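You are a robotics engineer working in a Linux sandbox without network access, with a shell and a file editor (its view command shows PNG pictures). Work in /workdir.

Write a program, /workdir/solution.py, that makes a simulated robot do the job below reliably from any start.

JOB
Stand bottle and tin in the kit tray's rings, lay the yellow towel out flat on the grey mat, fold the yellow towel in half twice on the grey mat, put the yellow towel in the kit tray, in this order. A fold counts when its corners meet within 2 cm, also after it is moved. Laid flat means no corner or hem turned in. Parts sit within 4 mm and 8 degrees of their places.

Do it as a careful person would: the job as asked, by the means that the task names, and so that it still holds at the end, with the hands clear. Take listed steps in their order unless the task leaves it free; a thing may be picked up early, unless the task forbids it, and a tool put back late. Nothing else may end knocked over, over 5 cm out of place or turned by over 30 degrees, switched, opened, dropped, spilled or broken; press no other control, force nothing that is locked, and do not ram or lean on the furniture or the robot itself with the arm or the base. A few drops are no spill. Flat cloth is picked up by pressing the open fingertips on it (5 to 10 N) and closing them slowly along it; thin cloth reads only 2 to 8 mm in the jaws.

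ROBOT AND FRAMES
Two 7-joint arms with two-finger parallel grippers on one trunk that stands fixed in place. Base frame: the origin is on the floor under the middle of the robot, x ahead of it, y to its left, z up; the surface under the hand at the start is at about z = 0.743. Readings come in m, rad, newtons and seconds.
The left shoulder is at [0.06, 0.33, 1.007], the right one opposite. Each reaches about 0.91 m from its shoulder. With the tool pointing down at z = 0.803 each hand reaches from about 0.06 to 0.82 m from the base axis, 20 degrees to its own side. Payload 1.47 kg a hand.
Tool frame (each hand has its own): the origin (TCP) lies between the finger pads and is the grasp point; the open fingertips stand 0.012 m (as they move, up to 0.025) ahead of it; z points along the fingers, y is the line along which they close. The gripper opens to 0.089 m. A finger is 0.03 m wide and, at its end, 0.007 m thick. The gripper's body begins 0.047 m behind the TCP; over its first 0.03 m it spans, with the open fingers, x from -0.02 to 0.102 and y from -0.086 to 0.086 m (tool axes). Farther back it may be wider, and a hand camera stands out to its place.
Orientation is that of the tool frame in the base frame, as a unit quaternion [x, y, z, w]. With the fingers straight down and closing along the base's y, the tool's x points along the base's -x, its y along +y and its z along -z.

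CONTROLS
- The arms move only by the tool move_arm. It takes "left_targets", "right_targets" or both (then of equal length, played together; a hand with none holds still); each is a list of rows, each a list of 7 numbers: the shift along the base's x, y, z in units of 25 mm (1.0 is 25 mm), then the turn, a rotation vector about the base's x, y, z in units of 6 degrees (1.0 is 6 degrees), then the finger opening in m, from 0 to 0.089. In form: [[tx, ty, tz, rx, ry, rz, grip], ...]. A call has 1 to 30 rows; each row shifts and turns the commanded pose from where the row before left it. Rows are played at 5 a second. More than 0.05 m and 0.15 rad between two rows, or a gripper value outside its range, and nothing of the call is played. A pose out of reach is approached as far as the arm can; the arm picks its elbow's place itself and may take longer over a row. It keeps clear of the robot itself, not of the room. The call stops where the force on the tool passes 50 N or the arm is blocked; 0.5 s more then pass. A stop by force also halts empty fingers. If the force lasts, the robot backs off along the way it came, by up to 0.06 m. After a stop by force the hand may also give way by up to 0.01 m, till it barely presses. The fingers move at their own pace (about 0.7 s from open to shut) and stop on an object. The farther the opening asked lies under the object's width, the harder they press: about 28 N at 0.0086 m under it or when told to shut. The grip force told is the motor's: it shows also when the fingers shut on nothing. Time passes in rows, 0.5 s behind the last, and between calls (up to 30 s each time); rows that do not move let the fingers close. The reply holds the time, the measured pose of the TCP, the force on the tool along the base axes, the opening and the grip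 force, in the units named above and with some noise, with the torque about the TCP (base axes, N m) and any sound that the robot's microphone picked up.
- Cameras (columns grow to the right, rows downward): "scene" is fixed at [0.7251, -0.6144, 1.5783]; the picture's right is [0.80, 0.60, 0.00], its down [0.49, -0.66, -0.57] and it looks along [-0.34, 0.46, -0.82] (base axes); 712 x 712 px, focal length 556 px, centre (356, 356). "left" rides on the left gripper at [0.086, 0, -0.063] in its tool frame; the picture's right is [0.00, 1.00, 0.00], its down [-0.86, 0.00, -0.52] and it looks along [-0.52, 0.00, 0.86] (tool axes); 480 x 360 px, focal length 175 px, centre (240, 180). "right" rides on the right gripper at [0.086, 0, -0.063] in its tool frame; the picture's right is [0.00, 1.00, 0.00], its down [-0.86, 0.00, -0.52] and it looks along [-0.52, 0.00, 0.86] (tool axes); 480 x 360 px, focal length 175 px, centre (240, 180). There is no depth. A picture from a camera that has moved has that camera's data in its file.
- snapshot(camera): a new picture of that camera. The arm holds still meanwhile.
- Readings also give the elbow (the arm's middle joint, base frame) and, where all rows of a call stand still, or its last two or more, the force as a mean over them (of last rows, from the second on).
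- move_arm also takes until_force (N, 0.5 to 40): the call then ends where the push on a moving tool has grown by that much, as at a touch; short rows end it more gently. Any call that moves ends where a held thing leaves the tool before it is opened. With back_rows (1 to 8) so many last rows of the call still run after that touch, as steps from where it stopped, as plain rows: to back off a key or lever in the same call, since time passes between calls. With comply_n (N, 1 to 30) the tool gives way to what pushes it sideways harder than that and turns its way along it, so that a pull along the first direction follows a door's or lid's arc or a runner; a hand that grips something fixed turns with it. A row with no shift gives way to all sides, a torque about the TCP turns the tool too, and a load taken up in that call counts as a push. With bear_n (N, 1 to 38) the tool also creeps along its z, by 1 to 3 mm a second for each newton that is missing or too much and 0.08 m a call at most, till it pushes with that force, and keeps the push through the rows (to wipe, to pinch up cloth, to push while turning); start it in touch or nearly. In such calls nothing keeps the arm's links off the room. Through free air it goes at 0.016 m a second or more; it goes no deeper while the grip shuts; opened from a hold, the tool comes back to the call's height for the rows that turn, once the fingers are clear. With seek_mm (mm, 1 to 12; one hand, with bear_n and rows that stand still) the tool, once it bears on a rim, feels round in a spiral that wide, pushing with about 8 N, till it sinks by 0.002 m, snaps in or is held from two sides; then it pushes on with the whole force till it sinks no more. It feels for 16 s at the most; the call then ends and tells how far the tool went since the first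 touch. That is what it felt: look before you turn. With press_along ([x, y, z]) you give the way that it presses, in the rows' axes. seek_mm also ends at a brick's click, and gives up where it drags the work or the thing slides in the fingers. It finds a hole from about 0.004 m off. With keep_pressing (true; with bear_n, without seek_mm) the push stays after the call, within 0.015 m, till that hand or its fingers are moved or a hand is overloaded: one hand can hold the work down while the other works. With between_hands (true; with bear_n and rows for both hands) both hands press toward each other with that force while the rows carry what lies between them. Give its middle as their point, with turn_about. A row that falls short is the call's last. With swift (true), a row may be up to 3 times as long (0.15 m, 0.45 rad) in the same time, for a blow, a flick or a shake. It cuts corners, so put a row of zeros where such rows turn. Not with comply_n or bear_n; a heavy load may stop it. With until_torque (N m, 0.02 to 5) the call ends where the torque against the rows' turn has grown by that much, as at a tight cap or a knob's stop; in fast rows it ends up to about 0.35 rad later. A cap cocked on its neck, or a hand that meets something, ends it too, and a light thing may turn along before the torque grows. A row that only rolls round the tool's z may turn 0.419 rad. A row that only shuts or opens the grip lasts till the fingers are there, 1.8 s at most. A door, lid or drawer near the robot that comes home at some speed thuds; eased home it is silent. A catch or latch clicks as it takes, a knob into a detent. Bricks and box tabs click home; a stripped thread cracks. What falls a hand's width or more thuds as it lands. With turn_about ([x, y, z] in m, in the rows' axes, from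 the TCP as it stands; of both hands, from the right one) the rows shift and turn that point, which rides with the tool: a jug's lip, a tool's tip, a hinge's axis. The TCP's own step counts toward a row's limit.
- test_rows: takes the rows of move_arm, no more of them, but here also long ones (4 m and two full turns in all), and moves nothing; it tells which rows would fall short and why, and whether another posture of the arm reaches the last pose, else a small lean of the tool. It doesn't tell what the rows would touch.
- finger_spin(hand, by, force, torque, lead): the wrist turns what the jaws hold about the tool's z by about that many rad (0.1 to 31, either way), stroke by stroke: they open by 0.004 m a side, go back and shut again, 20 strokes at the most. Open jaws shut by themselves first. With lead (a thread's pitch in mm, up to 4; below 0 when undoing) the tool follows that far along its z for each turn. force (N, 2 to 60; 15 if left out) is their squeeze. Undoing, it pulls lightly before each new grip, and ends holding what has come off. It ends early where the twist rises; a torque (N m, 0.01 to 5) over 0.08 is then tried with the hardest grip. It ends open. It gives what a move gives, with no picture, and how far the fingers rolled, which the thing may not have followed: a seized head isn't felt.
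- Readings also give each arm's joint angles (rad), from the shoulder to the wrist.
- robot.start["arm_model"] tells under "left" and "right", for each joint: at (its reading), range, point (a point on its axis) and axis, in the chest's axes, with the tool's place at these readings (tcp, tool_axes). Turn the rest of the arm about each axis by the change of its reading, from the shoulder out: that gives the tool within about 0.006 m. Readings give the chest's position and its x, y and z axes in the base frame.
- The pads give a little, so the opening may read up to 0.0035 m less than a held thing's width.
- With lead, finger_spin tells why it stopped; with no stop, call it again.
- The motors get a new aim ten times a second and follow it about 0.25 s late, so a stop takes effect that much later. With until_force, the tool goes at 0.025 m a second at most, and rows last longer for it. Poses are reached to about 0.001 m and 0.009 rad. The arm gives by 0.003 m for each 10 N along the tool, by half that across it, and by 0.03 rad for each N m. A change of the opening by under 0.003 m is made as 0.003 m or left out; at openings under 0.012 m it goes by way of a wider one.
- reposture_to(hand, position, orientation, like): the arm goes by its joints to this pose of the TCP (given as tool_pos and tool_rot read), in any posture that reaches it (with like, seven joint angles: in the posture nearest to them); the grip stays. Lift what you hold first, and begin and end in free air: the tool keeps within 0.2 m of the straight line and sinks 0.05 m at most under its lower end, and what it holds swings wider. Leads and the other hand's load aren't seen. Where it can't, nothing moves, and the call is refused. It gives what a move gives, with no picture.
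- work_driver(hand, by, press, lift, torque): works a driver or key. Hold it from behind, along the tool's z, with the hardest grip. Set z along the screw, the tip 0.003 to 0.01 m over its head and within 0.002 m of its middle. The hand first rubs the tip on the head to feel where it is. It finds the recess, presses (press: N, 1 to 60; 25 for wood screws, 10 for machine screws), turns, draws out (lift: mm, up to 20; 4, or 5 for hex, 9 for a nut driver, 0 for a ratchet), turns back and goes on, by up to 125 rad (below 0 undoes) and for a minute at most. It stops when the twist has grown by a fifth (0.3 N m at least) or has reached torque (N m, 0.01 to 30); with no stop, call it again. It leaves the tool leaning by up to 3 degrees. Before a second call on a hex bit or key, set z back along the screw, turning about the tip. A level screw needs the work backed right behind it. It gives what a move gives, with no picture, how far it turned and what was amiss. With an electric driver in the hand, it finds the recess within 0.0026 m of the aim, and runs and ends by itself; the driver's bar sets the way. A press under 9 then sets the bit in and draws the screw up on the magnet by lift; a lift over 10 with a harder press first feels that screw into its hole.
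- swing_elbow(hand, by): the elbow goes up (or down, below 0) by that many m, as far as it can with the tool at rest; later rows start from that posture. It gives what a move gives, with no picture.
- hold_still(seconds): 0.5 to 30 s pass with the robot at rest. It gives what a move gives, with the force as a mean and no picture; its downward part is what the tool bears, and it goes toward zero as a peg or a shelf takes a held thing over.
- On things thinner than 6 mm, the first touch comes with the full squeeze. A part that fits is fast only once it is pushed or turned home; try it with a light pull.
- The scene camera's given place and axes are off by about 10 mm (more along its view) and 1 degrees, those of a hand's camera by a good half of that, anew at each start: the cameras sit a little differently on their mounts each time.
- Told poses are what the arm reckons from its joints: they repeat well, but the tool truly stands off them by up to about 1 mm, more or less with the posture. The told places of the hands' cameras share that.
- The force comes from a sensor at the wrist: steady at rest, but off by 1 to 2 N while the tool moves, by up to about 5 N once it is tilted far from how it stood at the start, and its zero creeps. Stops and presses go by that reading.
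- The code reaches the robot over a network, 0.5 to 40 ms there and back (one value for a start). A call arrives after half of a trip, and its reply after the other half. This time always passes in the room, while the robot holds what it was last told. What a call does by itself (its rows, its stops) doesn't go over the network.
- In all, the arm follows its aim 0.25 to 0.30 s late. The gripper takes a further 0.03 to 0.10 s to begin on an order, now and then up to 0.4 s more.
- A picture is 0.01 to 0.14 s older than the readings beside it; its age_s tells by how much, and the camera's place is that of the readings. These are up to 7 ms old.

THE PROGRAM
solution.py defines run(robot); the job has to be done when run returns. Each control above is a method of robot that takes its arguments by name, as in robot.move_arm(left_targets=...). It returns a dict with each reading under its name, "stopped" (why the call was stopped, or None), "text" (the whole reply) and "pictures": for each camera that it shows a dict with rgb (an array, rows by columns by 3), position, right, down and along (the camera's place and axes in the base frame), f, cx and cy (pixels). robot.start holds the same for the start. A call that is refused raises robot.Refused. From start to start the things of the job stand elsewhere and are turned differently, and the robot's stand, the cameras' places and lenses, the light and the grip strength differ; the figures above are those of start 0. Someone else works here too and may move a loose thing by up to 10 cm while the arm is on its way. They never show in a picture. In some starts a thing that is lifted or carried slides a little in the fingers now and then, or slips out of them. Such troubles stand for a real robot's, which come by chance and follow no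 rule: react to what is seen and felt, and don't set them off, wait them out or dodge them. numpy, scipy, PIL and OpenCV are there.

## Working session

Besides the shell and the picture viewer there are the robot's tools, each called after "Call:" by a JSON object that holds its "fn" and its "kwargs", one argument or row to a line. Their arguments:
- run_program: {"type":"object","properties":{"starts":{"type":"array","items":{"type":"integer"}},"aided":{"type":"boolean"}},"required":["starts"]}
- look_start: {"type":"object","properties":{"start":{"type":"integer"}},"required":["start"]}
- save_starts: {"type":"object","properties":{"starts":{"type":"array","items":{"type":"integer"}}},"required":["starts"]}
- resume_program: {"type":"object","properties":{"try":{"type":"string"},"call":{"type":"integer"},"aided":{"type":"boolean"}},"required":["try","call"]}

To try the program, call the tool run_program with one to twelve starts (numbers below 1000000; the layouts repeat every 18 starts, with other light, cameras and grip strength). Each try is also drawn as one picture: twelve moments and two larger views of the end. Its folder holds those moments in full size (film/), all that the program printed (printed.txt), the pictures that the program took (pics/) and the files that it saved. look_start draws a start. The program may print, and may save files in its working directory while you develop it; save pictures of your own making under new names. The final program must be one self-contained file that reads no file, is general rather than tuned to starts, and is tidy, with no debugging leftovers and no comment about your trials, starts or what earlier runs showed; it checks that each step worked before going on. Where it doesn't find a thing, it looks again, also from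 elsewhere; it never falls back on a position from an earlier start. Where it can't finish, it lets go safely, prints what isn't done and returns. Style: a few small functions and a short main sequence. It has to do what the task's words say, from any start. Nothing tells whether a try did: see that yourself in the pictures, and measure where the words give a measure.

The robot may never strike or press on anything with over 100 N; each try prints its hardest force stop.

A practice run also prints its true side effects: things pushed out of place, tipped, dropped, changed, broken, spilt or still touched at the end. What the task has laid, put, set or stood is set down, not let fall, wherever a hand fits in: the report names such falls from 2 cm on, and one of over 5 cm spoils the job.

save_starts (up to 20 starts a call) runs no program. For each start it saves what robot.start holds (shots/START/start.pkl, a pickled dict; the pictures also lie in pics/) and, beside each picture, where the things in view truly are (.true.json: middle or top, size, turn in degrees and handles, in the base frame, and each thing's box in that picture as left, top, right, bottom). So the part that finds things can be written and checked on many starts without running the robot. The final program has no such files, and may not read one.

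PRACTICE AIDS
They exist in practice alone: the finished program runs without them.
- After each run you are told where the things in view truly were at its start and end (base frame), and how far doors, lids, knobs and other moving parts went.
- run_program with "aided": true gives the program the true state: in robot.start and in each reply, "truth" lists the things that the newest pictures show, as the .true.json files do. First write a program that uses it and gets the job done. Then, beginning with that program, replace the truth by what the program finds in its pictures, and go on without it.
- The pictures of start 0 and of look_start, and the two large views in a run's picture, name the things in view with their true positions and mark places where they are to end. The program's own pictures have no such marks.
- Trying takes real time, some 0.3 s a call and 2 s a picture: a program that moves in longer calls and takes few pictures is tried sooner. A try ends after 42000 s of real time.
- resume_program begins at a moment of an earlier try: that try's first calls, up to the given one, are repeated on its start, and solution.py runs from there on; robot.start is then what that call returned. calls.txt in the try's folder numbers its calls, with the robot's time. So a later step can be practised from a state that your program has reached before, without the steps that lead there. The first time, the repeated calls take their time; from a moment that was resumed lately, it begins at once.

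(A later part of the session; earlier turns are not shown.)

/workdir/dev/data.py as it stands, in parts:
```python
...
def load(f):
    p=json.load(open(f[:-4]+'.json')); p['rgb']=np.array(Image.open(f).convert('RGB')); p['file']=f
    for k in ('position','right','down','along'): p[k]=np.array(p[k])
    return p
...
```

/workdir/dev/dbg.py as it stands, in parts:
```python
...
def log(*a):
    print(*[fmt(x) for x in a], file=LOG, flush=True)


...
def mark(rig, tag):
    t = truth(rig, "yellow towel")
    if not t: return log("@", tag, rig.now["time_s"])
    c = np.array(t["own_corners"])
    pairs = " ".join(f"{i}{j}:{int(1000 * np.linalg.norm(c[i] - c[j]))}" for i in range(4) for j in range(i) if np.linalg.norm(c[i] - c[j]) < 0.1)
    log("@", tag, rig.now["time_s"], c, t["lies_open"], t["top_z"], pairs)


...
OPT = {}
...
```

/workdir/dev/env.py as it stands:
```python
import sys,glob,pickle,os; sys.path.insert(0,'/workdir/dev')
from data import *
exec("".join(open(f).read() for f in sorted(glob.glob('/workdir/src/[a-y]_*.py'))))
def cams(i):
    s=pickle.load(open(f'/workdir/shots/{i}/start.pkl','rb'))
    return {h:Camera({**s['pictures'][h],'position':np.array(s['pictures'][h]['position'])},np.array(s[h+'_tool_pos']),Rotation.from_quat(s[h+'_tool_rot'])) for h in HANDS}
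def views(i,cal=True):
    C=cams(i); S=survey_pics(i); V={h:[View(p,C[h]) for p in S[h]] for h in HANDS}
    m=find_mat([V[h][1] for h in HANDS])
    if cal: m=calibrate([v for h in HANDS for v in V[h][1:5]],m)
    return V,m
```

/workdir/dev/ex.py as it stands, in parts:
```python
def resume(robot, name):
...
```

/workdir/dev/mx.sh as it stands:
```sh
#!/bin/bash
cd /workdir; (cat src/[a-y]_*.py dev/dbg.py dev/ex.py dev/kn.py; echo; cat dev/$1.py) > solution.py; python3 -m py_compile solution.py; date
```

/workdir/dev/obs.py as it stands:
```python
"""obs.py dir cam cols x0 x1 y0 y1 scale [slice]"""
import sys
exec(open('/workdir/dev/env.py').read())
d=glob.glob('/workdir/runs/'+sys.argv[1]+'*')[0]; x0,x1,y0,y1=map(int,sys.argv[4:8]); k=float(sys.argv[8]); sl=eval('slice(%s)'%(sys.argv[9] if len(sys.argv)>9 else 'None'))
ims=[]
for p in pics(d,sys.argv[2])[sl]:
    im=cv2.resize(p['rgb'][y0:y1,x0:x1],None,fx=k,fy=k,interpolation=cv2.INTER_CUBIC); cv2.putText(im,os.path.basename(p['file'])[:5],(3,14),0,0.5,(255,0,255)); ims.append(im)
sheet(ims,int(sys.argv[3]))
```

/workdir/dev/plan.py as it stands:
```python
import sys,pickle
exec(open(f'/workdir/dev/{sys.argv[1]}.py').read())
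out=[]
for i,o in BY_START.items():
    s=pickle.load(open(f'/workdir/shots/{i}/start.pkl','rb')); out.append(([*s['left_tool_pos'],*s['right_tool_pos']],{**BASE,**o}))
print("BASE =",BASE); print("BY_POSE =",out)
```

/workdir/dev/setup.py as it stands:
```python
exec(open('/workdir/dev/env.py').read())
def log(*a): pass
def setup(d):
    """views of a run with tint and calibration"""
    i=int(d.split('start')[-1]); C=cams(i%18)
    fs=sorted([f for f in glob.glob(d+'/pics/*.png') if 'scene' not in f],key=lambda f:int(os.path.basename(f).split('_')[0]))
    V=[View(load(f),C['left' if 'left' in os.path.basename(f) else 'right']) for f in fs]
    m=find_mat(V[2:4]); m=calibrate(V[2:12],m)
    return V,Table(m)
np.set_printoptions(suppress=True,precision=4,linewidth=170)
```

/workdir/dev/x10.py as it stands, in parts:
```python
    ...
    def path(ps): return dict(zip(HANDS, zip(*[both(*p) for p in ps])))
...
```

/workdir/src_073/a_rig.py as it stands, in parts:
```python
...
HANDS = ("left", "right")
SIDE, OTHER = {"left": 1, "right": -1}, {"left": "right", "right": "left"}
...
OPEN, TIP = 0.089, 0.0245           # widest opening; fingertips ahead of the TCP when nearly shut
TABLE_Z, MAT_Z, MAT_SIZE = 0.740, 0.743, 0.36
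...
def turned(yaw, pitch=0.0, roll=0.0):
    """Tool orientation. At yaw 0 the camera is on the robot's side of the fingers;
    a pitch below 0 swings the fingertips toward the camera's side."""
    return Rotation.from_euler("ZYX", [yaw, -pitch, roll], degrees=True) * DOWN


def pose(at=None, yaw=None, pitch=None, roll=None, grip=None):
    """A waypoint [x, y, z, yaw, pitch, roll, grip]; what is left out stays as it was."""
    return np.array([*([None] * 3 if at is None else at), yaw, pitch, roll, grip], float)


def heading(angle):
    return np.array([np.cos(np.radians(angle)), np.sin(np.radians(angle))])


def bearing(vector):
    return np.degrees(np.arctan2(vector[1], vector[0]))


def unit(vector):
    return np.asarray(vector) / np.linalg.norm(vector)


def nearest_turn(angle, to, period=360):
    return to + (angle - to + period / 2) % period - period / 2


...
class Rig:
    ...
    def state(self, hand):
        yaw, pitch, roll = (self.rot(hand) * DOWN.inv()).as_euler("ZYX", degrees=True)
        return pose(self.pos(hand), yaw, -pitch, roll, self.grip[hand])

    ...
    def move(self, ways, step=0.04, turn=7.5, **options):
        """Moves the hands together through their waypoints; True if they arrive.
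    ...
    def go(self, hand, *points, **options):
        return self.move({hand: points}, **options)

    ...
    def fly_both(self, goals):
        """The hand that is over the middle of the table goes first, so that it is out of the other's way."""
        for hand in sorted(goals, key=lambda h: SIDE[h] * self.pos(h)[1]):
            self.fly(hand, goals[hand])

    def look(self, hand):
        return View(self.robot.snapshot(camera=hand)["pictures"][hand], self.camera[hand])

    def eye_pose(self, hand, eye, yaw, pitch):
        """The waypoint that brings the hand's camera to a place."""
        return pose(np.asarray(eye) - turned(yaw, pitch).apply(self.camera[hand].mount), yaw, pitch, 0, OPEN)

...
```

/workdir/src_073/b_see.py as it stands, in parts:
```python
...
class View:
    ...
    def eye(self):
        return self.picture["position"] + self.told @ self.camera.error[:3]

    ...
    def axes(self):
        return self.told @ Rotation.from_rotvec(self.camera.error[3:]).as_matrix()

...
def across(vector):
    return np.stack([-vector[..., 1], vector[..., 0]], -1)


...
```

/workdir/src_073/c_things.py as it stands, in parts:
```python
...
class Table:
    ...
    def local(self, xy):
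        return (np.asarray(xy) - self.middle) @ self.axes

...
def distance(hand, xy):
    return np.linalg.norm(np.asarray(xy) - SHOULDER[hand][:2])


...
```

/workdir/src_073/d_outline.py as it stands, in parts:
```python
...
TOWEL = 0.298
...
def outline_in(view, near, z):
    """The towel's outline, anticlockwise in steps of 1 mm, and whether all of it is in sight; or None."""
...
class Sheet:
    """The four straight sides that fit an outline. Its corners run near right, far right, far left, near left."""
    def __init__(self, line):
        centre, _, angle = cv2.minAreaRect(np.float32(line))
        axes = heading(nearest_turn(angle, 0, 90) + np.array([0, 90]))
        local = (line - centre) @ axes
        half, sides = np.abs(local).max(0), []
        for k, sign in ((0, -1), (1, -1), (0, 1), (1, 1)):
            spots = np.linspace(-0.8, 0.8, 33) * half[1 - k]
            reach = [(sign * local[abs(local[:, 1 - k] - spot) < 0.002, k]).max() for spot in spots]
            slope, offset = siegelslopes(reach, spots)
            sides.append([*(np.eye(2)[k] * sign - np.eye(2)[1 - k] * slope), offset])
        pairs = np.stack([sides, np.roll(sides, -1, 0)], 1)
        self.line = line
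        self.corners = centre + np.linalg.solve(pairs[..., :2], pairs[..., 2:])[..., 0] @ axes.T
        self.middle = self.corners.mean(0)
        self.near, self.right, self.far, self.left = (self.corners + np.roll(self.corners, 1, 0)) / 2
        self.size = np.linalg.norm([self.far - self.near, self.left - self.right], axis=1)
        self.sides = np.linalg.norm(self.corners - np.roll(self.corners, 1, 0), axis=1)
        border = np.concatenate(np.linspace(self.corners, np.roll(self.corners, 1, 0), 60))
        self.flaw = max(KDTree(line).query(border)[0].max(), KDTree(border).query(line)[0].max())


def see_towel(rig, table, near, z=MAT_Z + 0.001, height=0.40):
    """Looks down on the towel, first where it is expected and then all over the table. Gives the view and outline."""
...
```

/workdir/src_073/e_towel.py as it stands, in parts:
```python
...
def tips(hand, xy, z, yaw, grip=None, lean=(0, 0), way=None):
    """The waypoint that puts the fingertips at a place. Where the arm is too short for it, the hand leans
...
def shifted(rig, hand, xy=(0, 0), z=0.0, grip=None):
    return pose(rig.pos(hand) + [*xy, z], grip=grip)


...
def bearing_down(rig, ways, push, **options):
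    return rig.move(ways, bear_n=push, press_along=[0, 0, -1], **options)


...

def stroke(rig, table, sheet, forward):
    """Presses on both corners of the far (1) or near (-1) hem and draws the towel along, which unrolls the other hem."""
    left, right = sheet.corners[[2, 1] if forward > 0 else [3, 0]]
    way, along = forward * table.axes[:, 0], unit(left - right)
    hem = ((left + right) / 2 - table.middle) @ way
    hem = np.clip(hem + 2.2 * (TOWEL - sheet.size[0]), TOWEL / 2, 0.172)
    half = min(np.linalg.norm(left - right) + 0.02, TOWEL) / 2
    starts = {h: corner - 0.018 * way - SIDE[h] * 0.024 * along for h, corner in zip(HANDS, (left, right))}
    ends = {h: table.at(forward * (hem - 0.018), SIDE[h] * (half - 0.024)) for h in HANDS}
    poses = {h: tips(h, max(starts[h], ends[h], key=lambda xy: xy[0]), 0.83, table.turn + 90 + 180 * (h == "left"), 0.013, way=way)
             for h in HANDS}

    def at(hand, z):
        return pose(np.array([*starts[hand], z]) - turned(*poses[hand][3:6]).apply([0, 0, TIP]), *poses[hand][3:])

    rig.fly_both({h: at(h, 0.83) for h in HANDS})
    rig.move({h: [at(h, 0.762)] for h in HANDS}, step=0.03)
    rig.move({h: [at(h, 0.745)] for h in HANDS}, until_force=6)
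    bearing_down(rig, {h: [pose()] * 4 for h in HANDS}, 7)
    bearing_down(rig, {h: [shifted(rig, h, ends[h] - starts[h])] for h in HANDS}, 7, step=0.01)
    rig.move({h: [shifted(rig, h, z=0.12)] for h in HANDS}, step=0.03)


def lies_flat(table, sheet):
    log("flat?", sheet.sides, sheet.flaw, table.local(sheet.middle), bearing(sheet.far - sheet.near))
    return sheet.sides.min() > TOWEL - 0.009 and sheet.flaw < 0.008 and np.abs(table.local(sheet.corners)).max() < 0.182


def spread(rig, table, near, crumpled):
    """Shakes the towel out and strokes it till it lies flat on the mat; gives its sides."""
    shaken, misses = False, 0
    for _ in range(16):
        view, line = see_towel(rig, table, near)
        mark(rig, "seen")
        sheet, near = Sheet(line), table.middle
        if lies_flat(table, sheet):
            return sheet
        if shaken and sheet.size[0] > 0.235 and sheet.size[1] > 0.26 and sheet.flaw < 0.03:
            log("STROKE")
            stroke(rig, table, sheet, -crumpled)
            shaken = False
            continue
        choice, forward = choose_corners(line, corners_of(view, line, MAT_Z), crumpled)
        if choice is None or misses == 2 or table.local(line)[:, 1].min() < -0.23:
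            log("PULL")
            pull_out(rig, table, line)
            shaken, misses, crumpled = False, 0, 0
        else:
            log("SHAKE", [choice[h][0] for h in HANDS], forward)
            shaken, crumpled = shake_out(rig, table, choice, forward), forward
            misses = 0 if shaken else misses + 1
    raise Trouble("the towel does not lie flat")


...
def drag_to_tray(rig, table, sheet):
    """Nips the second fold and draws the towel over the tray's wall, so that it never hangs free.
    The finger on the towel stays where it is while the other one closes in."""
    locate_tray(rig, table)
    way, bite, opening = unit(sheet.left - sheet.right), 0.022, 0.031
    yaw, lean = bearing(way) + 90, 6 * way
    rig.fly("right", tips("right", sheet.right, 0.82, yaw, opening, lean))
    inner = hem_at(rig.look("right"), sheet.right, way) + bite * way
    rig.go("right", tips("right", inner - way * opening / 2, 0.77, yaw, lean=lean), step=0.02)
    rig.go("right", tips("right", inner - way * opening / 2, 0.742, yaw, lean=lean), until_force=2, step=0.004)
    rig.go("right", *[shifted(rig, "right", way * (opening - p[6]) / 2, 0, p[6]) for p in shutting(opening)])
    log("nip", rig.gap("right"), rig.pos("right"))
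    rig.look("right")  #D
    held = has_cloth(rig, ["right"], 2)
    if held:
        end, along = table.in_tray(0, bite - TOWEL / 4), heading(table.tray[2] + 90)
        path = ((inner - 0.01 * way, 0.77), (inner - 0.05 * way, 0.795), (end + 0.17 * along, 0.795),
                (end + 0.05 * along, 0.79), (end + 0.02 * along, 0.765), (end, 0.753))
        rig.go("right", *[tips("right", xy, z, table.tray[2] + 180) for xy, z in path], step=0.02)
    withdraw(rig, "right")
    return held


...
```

View /tmp/a.png

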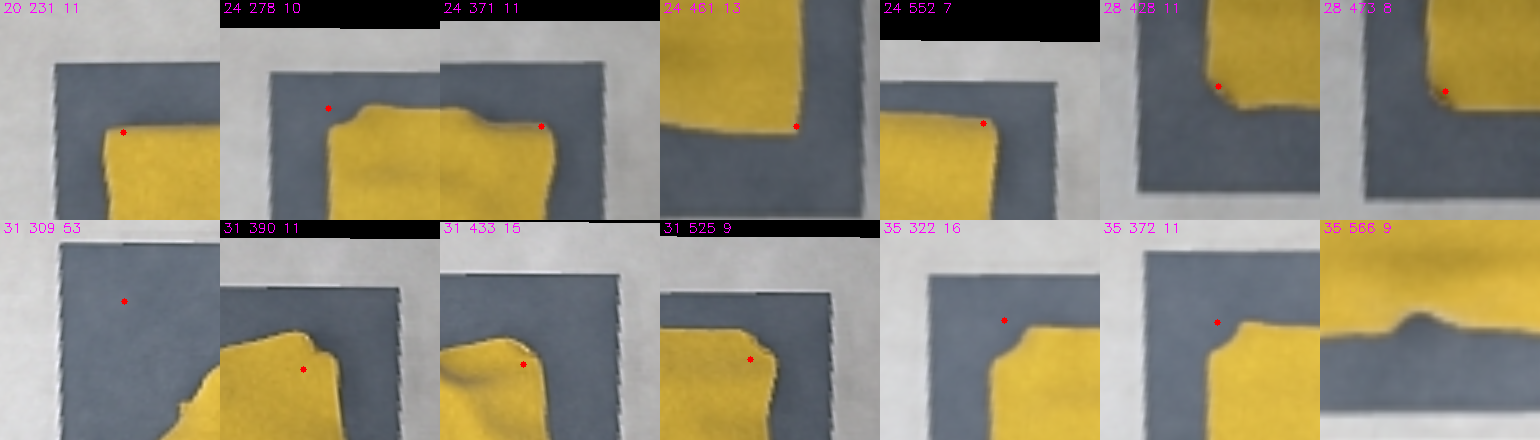

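```bash
cd /workdir; awk '$2>368 && $2<375' runs/073_start35/calls.txt | tr '\n' ';'; grep "@ seen 371" runs/073_start35/log.txt; awk '$2>319 && $2<324' runs/073_start24/calls.txt | tr '\n' ';';  awk '$2>590 && $2<595' runs/073_start28/calls.txt | tr '\n' ';'; python3 - <<'E'
exec(open('/workdir/dev/setup.py').read())
for m in ((.595,-.145),(.595,-.095),(.545,-.095)):
  for h in HANDS:
    xy=np.array(m)+[.154,SIDE[h]*.125]
    print(m,h,tips(h,xy,.83,90+180*(h=='left'),way=heading(0))[3:6],tips(h,xy,.745,90+180*(h=='left'),way=heading(0))[3:6],tips(h,xy,.83,90+180*(h=='left'))[3:6])
import pickle
out=[]
for s in (18,20,21,23,24,27,28,29,31,33,34,35):
    V,T=setup(f'runs/073_start{s}')
    for v in V[12:]:
        if not(v.eye[2]>1.03 and abs(v.axes[2,2]+np.cos(np.radians(16.2)))<0.01): continue
        line,whole=outline_in(v,v.eye[:2],MAT_Z+.001)
        if line is None or not whole: continue
        out.append((s,os.path.basename(v.picture['file'])[:3],line))
pickle.dump(out,open('/tmp/lines.pkl','wb'))
E
cat > /tmp/t.py <<'E'
exec(open('/workdir/dev/setup.py').read())
def blunt(line,corner):
    i=np.linalg.norm(line-corner,axis=1).argmin()
    hems=[line[(i+way*np.arange(18,50))%len(line)] for way in (1,-1)]
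    normals=np.array([across(unit(h[16:].mean(0)-h[:16].mean(0))) for h in hems])
    meet=np.linalg.solve(normals,[n@h.mean(0) for n,h in zip(normals,hems)])
    return np.linalg.norm(line-meet,axis=1).min()
for s,n,line in pickle.load(open('/tmp/lines.pkl','rb')):
    S=Sheet(line)
    if S.sides.min()>0.283: print(s,n,'flaw %.1f'%(S.flaw*1e3),(KDTree(line).query(S.corners)[0]*1e3).round(0),np.round([blunt(line,c)*1e3 for c in S.corners],1))
E
python3 /tmp/t.py
```

```text
298 369.8 s reposture_to;299 371.1 s move_arm;300 371.1 s snapshot;301 371.2 s snapshot;302 374.1 s reposture_to;303 374.9 s move_arm;@ seen 371.1 [[.349 .053 .744] [.354 -.242 .749] [.645 -.242 .744] [.632 .036 .744]] .99 .751 
252 320.2 s reposture_to;253 321.5 s move_arm;254 321.5 s snapshot;255 321.7 s snapshot;256 323.8 s reposture_to;392 591.3 s reposture_to;393 592.6 s move_arm;394 592.7 s snapshot;395 592.9 s snapshot;(0.595, -0.145) left [270.  -0.  18.] [270.  -0.  18.] [270.       7.2464  14.265 ]
(0.595, -0.145) right [90.  0.  0.] [90.  0.  0.] [90.  0.  0.]
(0.595, -0.095) left [270.  -0.  14.] [270.  -0.  12.] [270.       4.7906  11.0023]
(0.595, -0.095) right [90.  0.  0.] [90.  0.  0.] [90.  0.  0.]
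(0.545, -0.095) left [270.  -0.   2.] [270.   0.   0.] [270.       0.85     1.8104]
(0.545, -0.095) right [90.  0.  0.] [90.  0.  0.] [90.  0.  0.]
18 298 flaw 3.9 [3. 4. 3. 0.] [3.  4.3 1.6 1.1]
20 231 flaw 11.2 [ 2.  5. 11.  0.] [3.4 3.  3.7 2.6]
20 279 flaw 5.7 [6. 2. 1. 4.] [5.  4.9 4.  3.9]
20 380 flaw 5.2 [5. 2. 3. 5.] [3.8 3.9 2.2 5. ]
20 553 flaw 5.3 [3. 4. 5. 1.] [5.1 1.9 5.1 1.8]
21 295 flaw 6.3 [4. 6. 4. 1.] [5.7 2.  4.3 3.3]
21 505 flaw 6.7 [7. 3. 2. 3.] [0.9 3.5 4.8 4.8]
23 345 flaw 5.3 [2. 5. 5. 2.] [4.4 9.3 6.8 3.2]
23 390 flaw 4.4 [4. 2. 2. 4.] [4.  4.8 3.9 4.1]
24 278 flaw 10.0 [ 3.  7. 10.  4.] [ 3.5  4.9 11.9  3.2]
24 371 flaw 10.9 [ 3. 11.  5.  1.] [4.4 1.2 4.  3.3]
24 461 flaw 12.7 [1. 4. 4. 1.] [5.2 3.7 4.6 3.8]
24 552 flaw 7.5 [3. 7. 4. 1.] [5.3 6.7 4.5 4. ]
27 398 flaw 4.2 [3. 3. 4. 2.] [1.5 4.1 4.  5.3]
28 238 flaw 6.1 [3. 6. 6. 1.] [2.8 2.9 2.8 2.5]
28 428 flaw 10.8 [ 5.  0.  1. 11.] [1.6 1.6 3.8 9.2]
28 473 flaw 7.9 [2. 3. 4. 8.] [4.  4.4 7.7 7.9]
29 232 flaw 4.9 [3. 5. 2. 1.] [4.9 2.9 1.8 3.4]
31 309 flaw 53.4 [ 5.  1. 53.  4.] [5.7 2.  3.4 5.9]
31 390 flaw 11.2 [ 8. 11.  3.  4.] [ 2.5 14.5  6.9  3.6]
31 433 flaw 14.9 [ 1. 15.  6.  3.] [ 3.9 13.   5.4  3.2]
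31 525 flaw 9.5 [2. 9. 4. 3.] [ 3.7 11.6  5.8  4.5]
33 296 flaw 6.0 [3. 6. 5. 0.] [2.2 1.6 5.6 1.4]
34 334 flaw 5.4 [3. 4. 5. 2.] [5.1 4.4 5.4 4. ]
34 433 flaw 4.1 [3. 4. 1. 4.] [3.8 4.5 5.8 3.5]
35 322 flaw 15.6 [ 3.  3. 16.  1.] [ 3.1  5.8 16.8  2.3]
35 372 flaw 11.5 [ 4.  2. 11.  5.] [ 4.8  3.3 14.8  5.7]
35 417 flaw 5.7 [3. 6. 3. 2.] [2.3 2.7 6.4 3.3]
35 521 flaw 7.0 [2. 1. 2. 3.] [8.8 4.4 4.2 6.3]
35 566 flaw 9.3 [3. 5. 5. 1.] [2.  3.8 4.  4.7]
35 614 flaw 6.5 [5. 0. 2. 7.] [5.1 5.8 3.7 6.2]
```

```bash
cd /workdir; python3 - <<'E'
s=open('src/e_towel.py').read()
a=s.index('def stroke('); b=s.index('def lies_flat(')
s=s[:a]+'''def rub(rig, strokes, way, grip=0.013):
    """Presses the fingertips on the cloth and draws it along. strokes: hand -> (start, end)."""
    angles = {h: tips(h, max(ends, key=lambda xy: distance(h, xy)), 0.83,
                      nearest_turn(bearing(way) + 90, 180 + 90 * SIDE[h], 180))[3:6] for h, ends in strokes.items()}

    def at(z):
        return {h: pose(np.array([*start, z]) - turned(*angles[h]).apply([0, 0, TIP]), *angles[h], grip)
                for h, (start, _) in strokes.items()}

    rig.fly_both(at(0.83))
    rig.move({h: [p] for h, p in at(0.765).items()}, step=0.03)
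    rig.move({h: [p] for h, p in at(0.745).items()}, until_force=5)
    bearing_down(rig, {h: [pose()] * 4 for h in strokes}, 6)
    bearing_down(rig, {h: [shifted(rig, h, end - start)] for h, (start, end) in strokes.items()}, 6, step=0.01)
    rig.move({h: [shifted(rig, h, z=0.12)] for h in strokes}, step=0.03)


def unroll_hem(rig, table, sheet, forward):
    """Draws the towel along by the corners of its far (1) or near (-1) hem, which unrolls the other hem.
    A hand that would have to lean presses further back, since leaning fingers dig in."""
    left, right = sheet.corners[[2, 1] if forward > 0 else [3, 0]]
    way, along, strokes = forward * table.axes[:, 0], unit(left - right), {}
    hem = ((left + right) / 2 - table.middle) @ way
    hem = np.clip(hem + 2.2 * (TOWEL - sheet.size[0]), TOWEL / 2, 0.172)
    half = min(np.linalg.norm(left - right) + 0.02, TOWEL) / 2
    for hand, corner in zip(HANDS, (left, right)):
        end = table.at(forward * hem, SIDE[hand] * (half - 0.024))
        back = way * max(0.018, 1.1 * (distance(hand, end) - 0.73))
        strokes[hand] = corner - SIDE[hand] * 0.024 * along - back, end - back
    rub(rig, strokes, way)


def unroll_corner(rig, sheet, k):
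    """Draws the towel away from a corner whose tip is turned under, pressing just inside that tip."""
    way = unit(sheet.middle - sheet.corners[k])
    starts = sheet.corners[k] + (sheet.blunt[k] + OPT["inset"]) * way, sheet.corners[k - 2] - 0.04 * way
    rub(rig, {h: (start, start + OPT["drag"] * way) for h, start in zip(HANDS[::1 if k > 1 else -1], starts)}, way, 0)


'''+s[b:]
s=s.replace("stroke(rig, table, sheet, -crumpled)","unroll_hem(rig, table, sheet, -crumpled)")
s=s.replace("0.022, 0.031","0.016, 0.025")
open('src/e_towel.py','w').write(s)
s=open('src/d_outline.py').read()
s=s.replace("        self.flaw = max(","        self.blunt = KDTree(line).query(self.corners)[0]\n        self.flaw = max(")
open('src/d_outline.py','w').write(s)
E
cat > dev/r2.py <<'E'
def close_look(rig, hand, corner):
    rig.go(hand, rig.eye_pose(hand, [*corner, 0.89], rig.state(hand)[3], -31)); rig.look(hand)
def run(robot):
    rig, table = resume(robot, "073_start35")
    for inset, drag in ((0.016, 0.03), (0.008, 0.03)):
        OPT.update(inset=inset, drag=drag)
        sheet = Sheet(see_towel(rig, table, table.middle)[1]); mark(rig, "seen")
        log("blunt", sheet.blunt, sheet.sides, sheet.flaw, table.local(sheet.middle))
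        if sheet.blunt.max() < 0.0075: return
        k = sheet.blunt.argmax()
        close_look(rig, "left", sheet.corners[k])
        unroll_corner(rig, sheet, k); mark(rig, "after")
        close_look(rig, "left", sheet.corners[k] + drag * unit(sheet.middle - sheet.corners[k]))
E
dev/mx.sh r2
```

```text
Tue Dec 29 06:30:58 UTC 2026
```

Call:
{"fn": "resume_program", "kwargs": {
  "try": "073_start35",
  "call": 301,
  "aided": true
}}

```text
start 35: the program ran to its end; ended at 418 s after 41 calls; force stops 0; side effects: none; picture: runs/087_start35/film.png
truly, at the start (base frame, m): polish bottle middle [0.719, 0.126, 0.801], turned 88.0 degrees; wax tin middle [0.582, 0.261, 0.76], turned -32.0 degrees; yellow towel middle [0.407, 0.225, 0.756], its own corners [[0.384, 0.348, 0.741], [0.406, 0.247, 0.741], [0.276, 0.139, 0.734], [0.525, 0.157, 0.742]], 37% lying open; grey mat top [0.495, -0.095, 0.743], turned -90.0 degrees; kit tray top [0.448, -0.413, 0.744], turned -90.0 degrees; kit tray middle [0.481, -0.413, 0.757], turned -90.0 degrees
truly, at the end (base frame, m): polish bottle middle [0.594, -0.458, 0.805], turned 83.0 degrees; wax tin middle [0.594, -0.358, 0.764], turned -34.0 degrees; yellow towel middle [0.466, -0.128, 0.744], its own corners [[0.319, 0.02, 0.744], [0.318, -0.276, 0.75], [0.611, -0.276, 0.744], [0.61, 0.013, 0.744]], 100% lying open; grey mat top [0.495, -0.095, 0.743], turned -90.0 degrees; kit tray middle [0.481, -0.413, 0.757], turned -90.0 degrees
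```

```bash
cd /workdir; cat runs/087*/log.txt; python3 dev/obs.py 087 left 3 90 390 30 300 1.3 1,None
```

```text
@ seen 372.9 [[.349 .053 .744] [.354 -.242 .749] [.645 -.242 .744] [.632 .036 .744]] .99 .751 
blunt [.0035 .0027 .0156 .0019] [.2936 .298 .2973 .298] .0156 [.003 .0007]
@ after 390.0 [[.337 .039 .744] [.336 -.258 .751] [.629 -.257 .744] [.625 .029 .744]] .98 .751 
   !! 391.4 left hand  : row 3 (row 3: the arm is stretched; short by 0.012 m and 0.052 rad)
@ seen 399.8 [[.337 .039 .744] [.336 -.258 .751] [.629 -.257 .744] [.625 .029 .744]] .98 .751 
blunt [.0036 .0028 .0128 .0022] [.3012 .2989 .2957 .2922] .0128 [-.0118 -.0142]
@ after 416.5 [[.319 .02 .744] [.318 -.276 .75] [.611 -.276 .744] [.61 .013 .744]] 1. .751 
   !! 417.7 left hand  : row 3 (row 3: the arm is stretched; short by 0.008 m and 0.035 rad)
```

View /tmp/a.png

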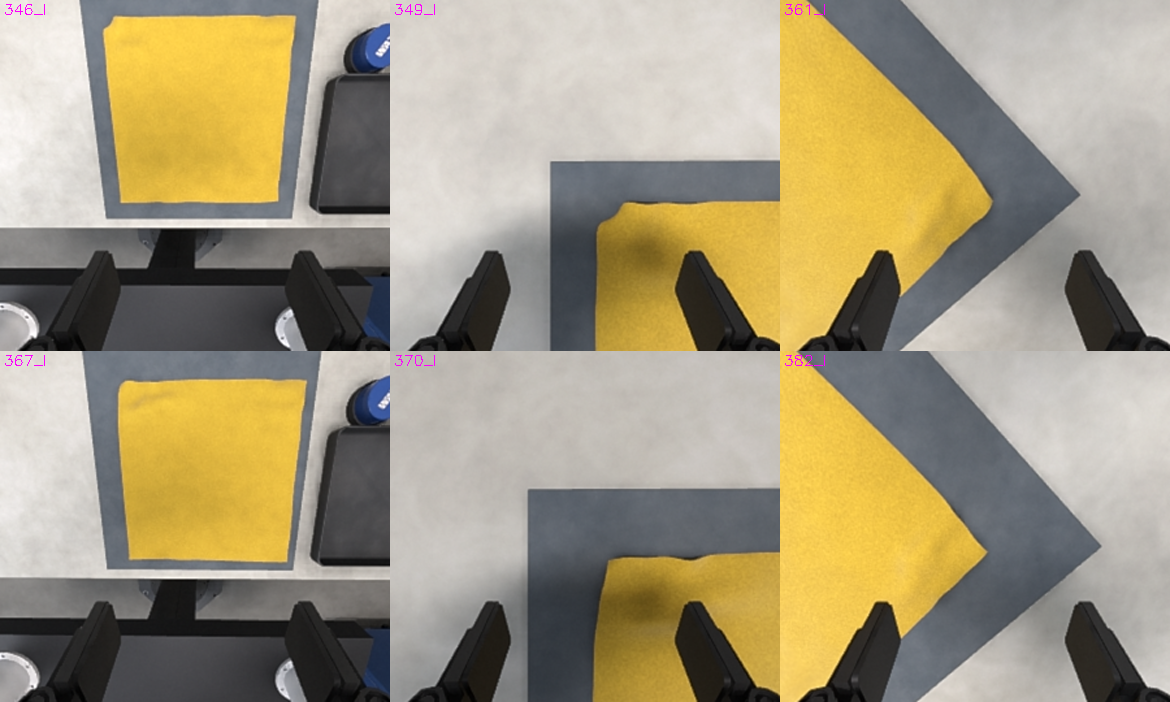

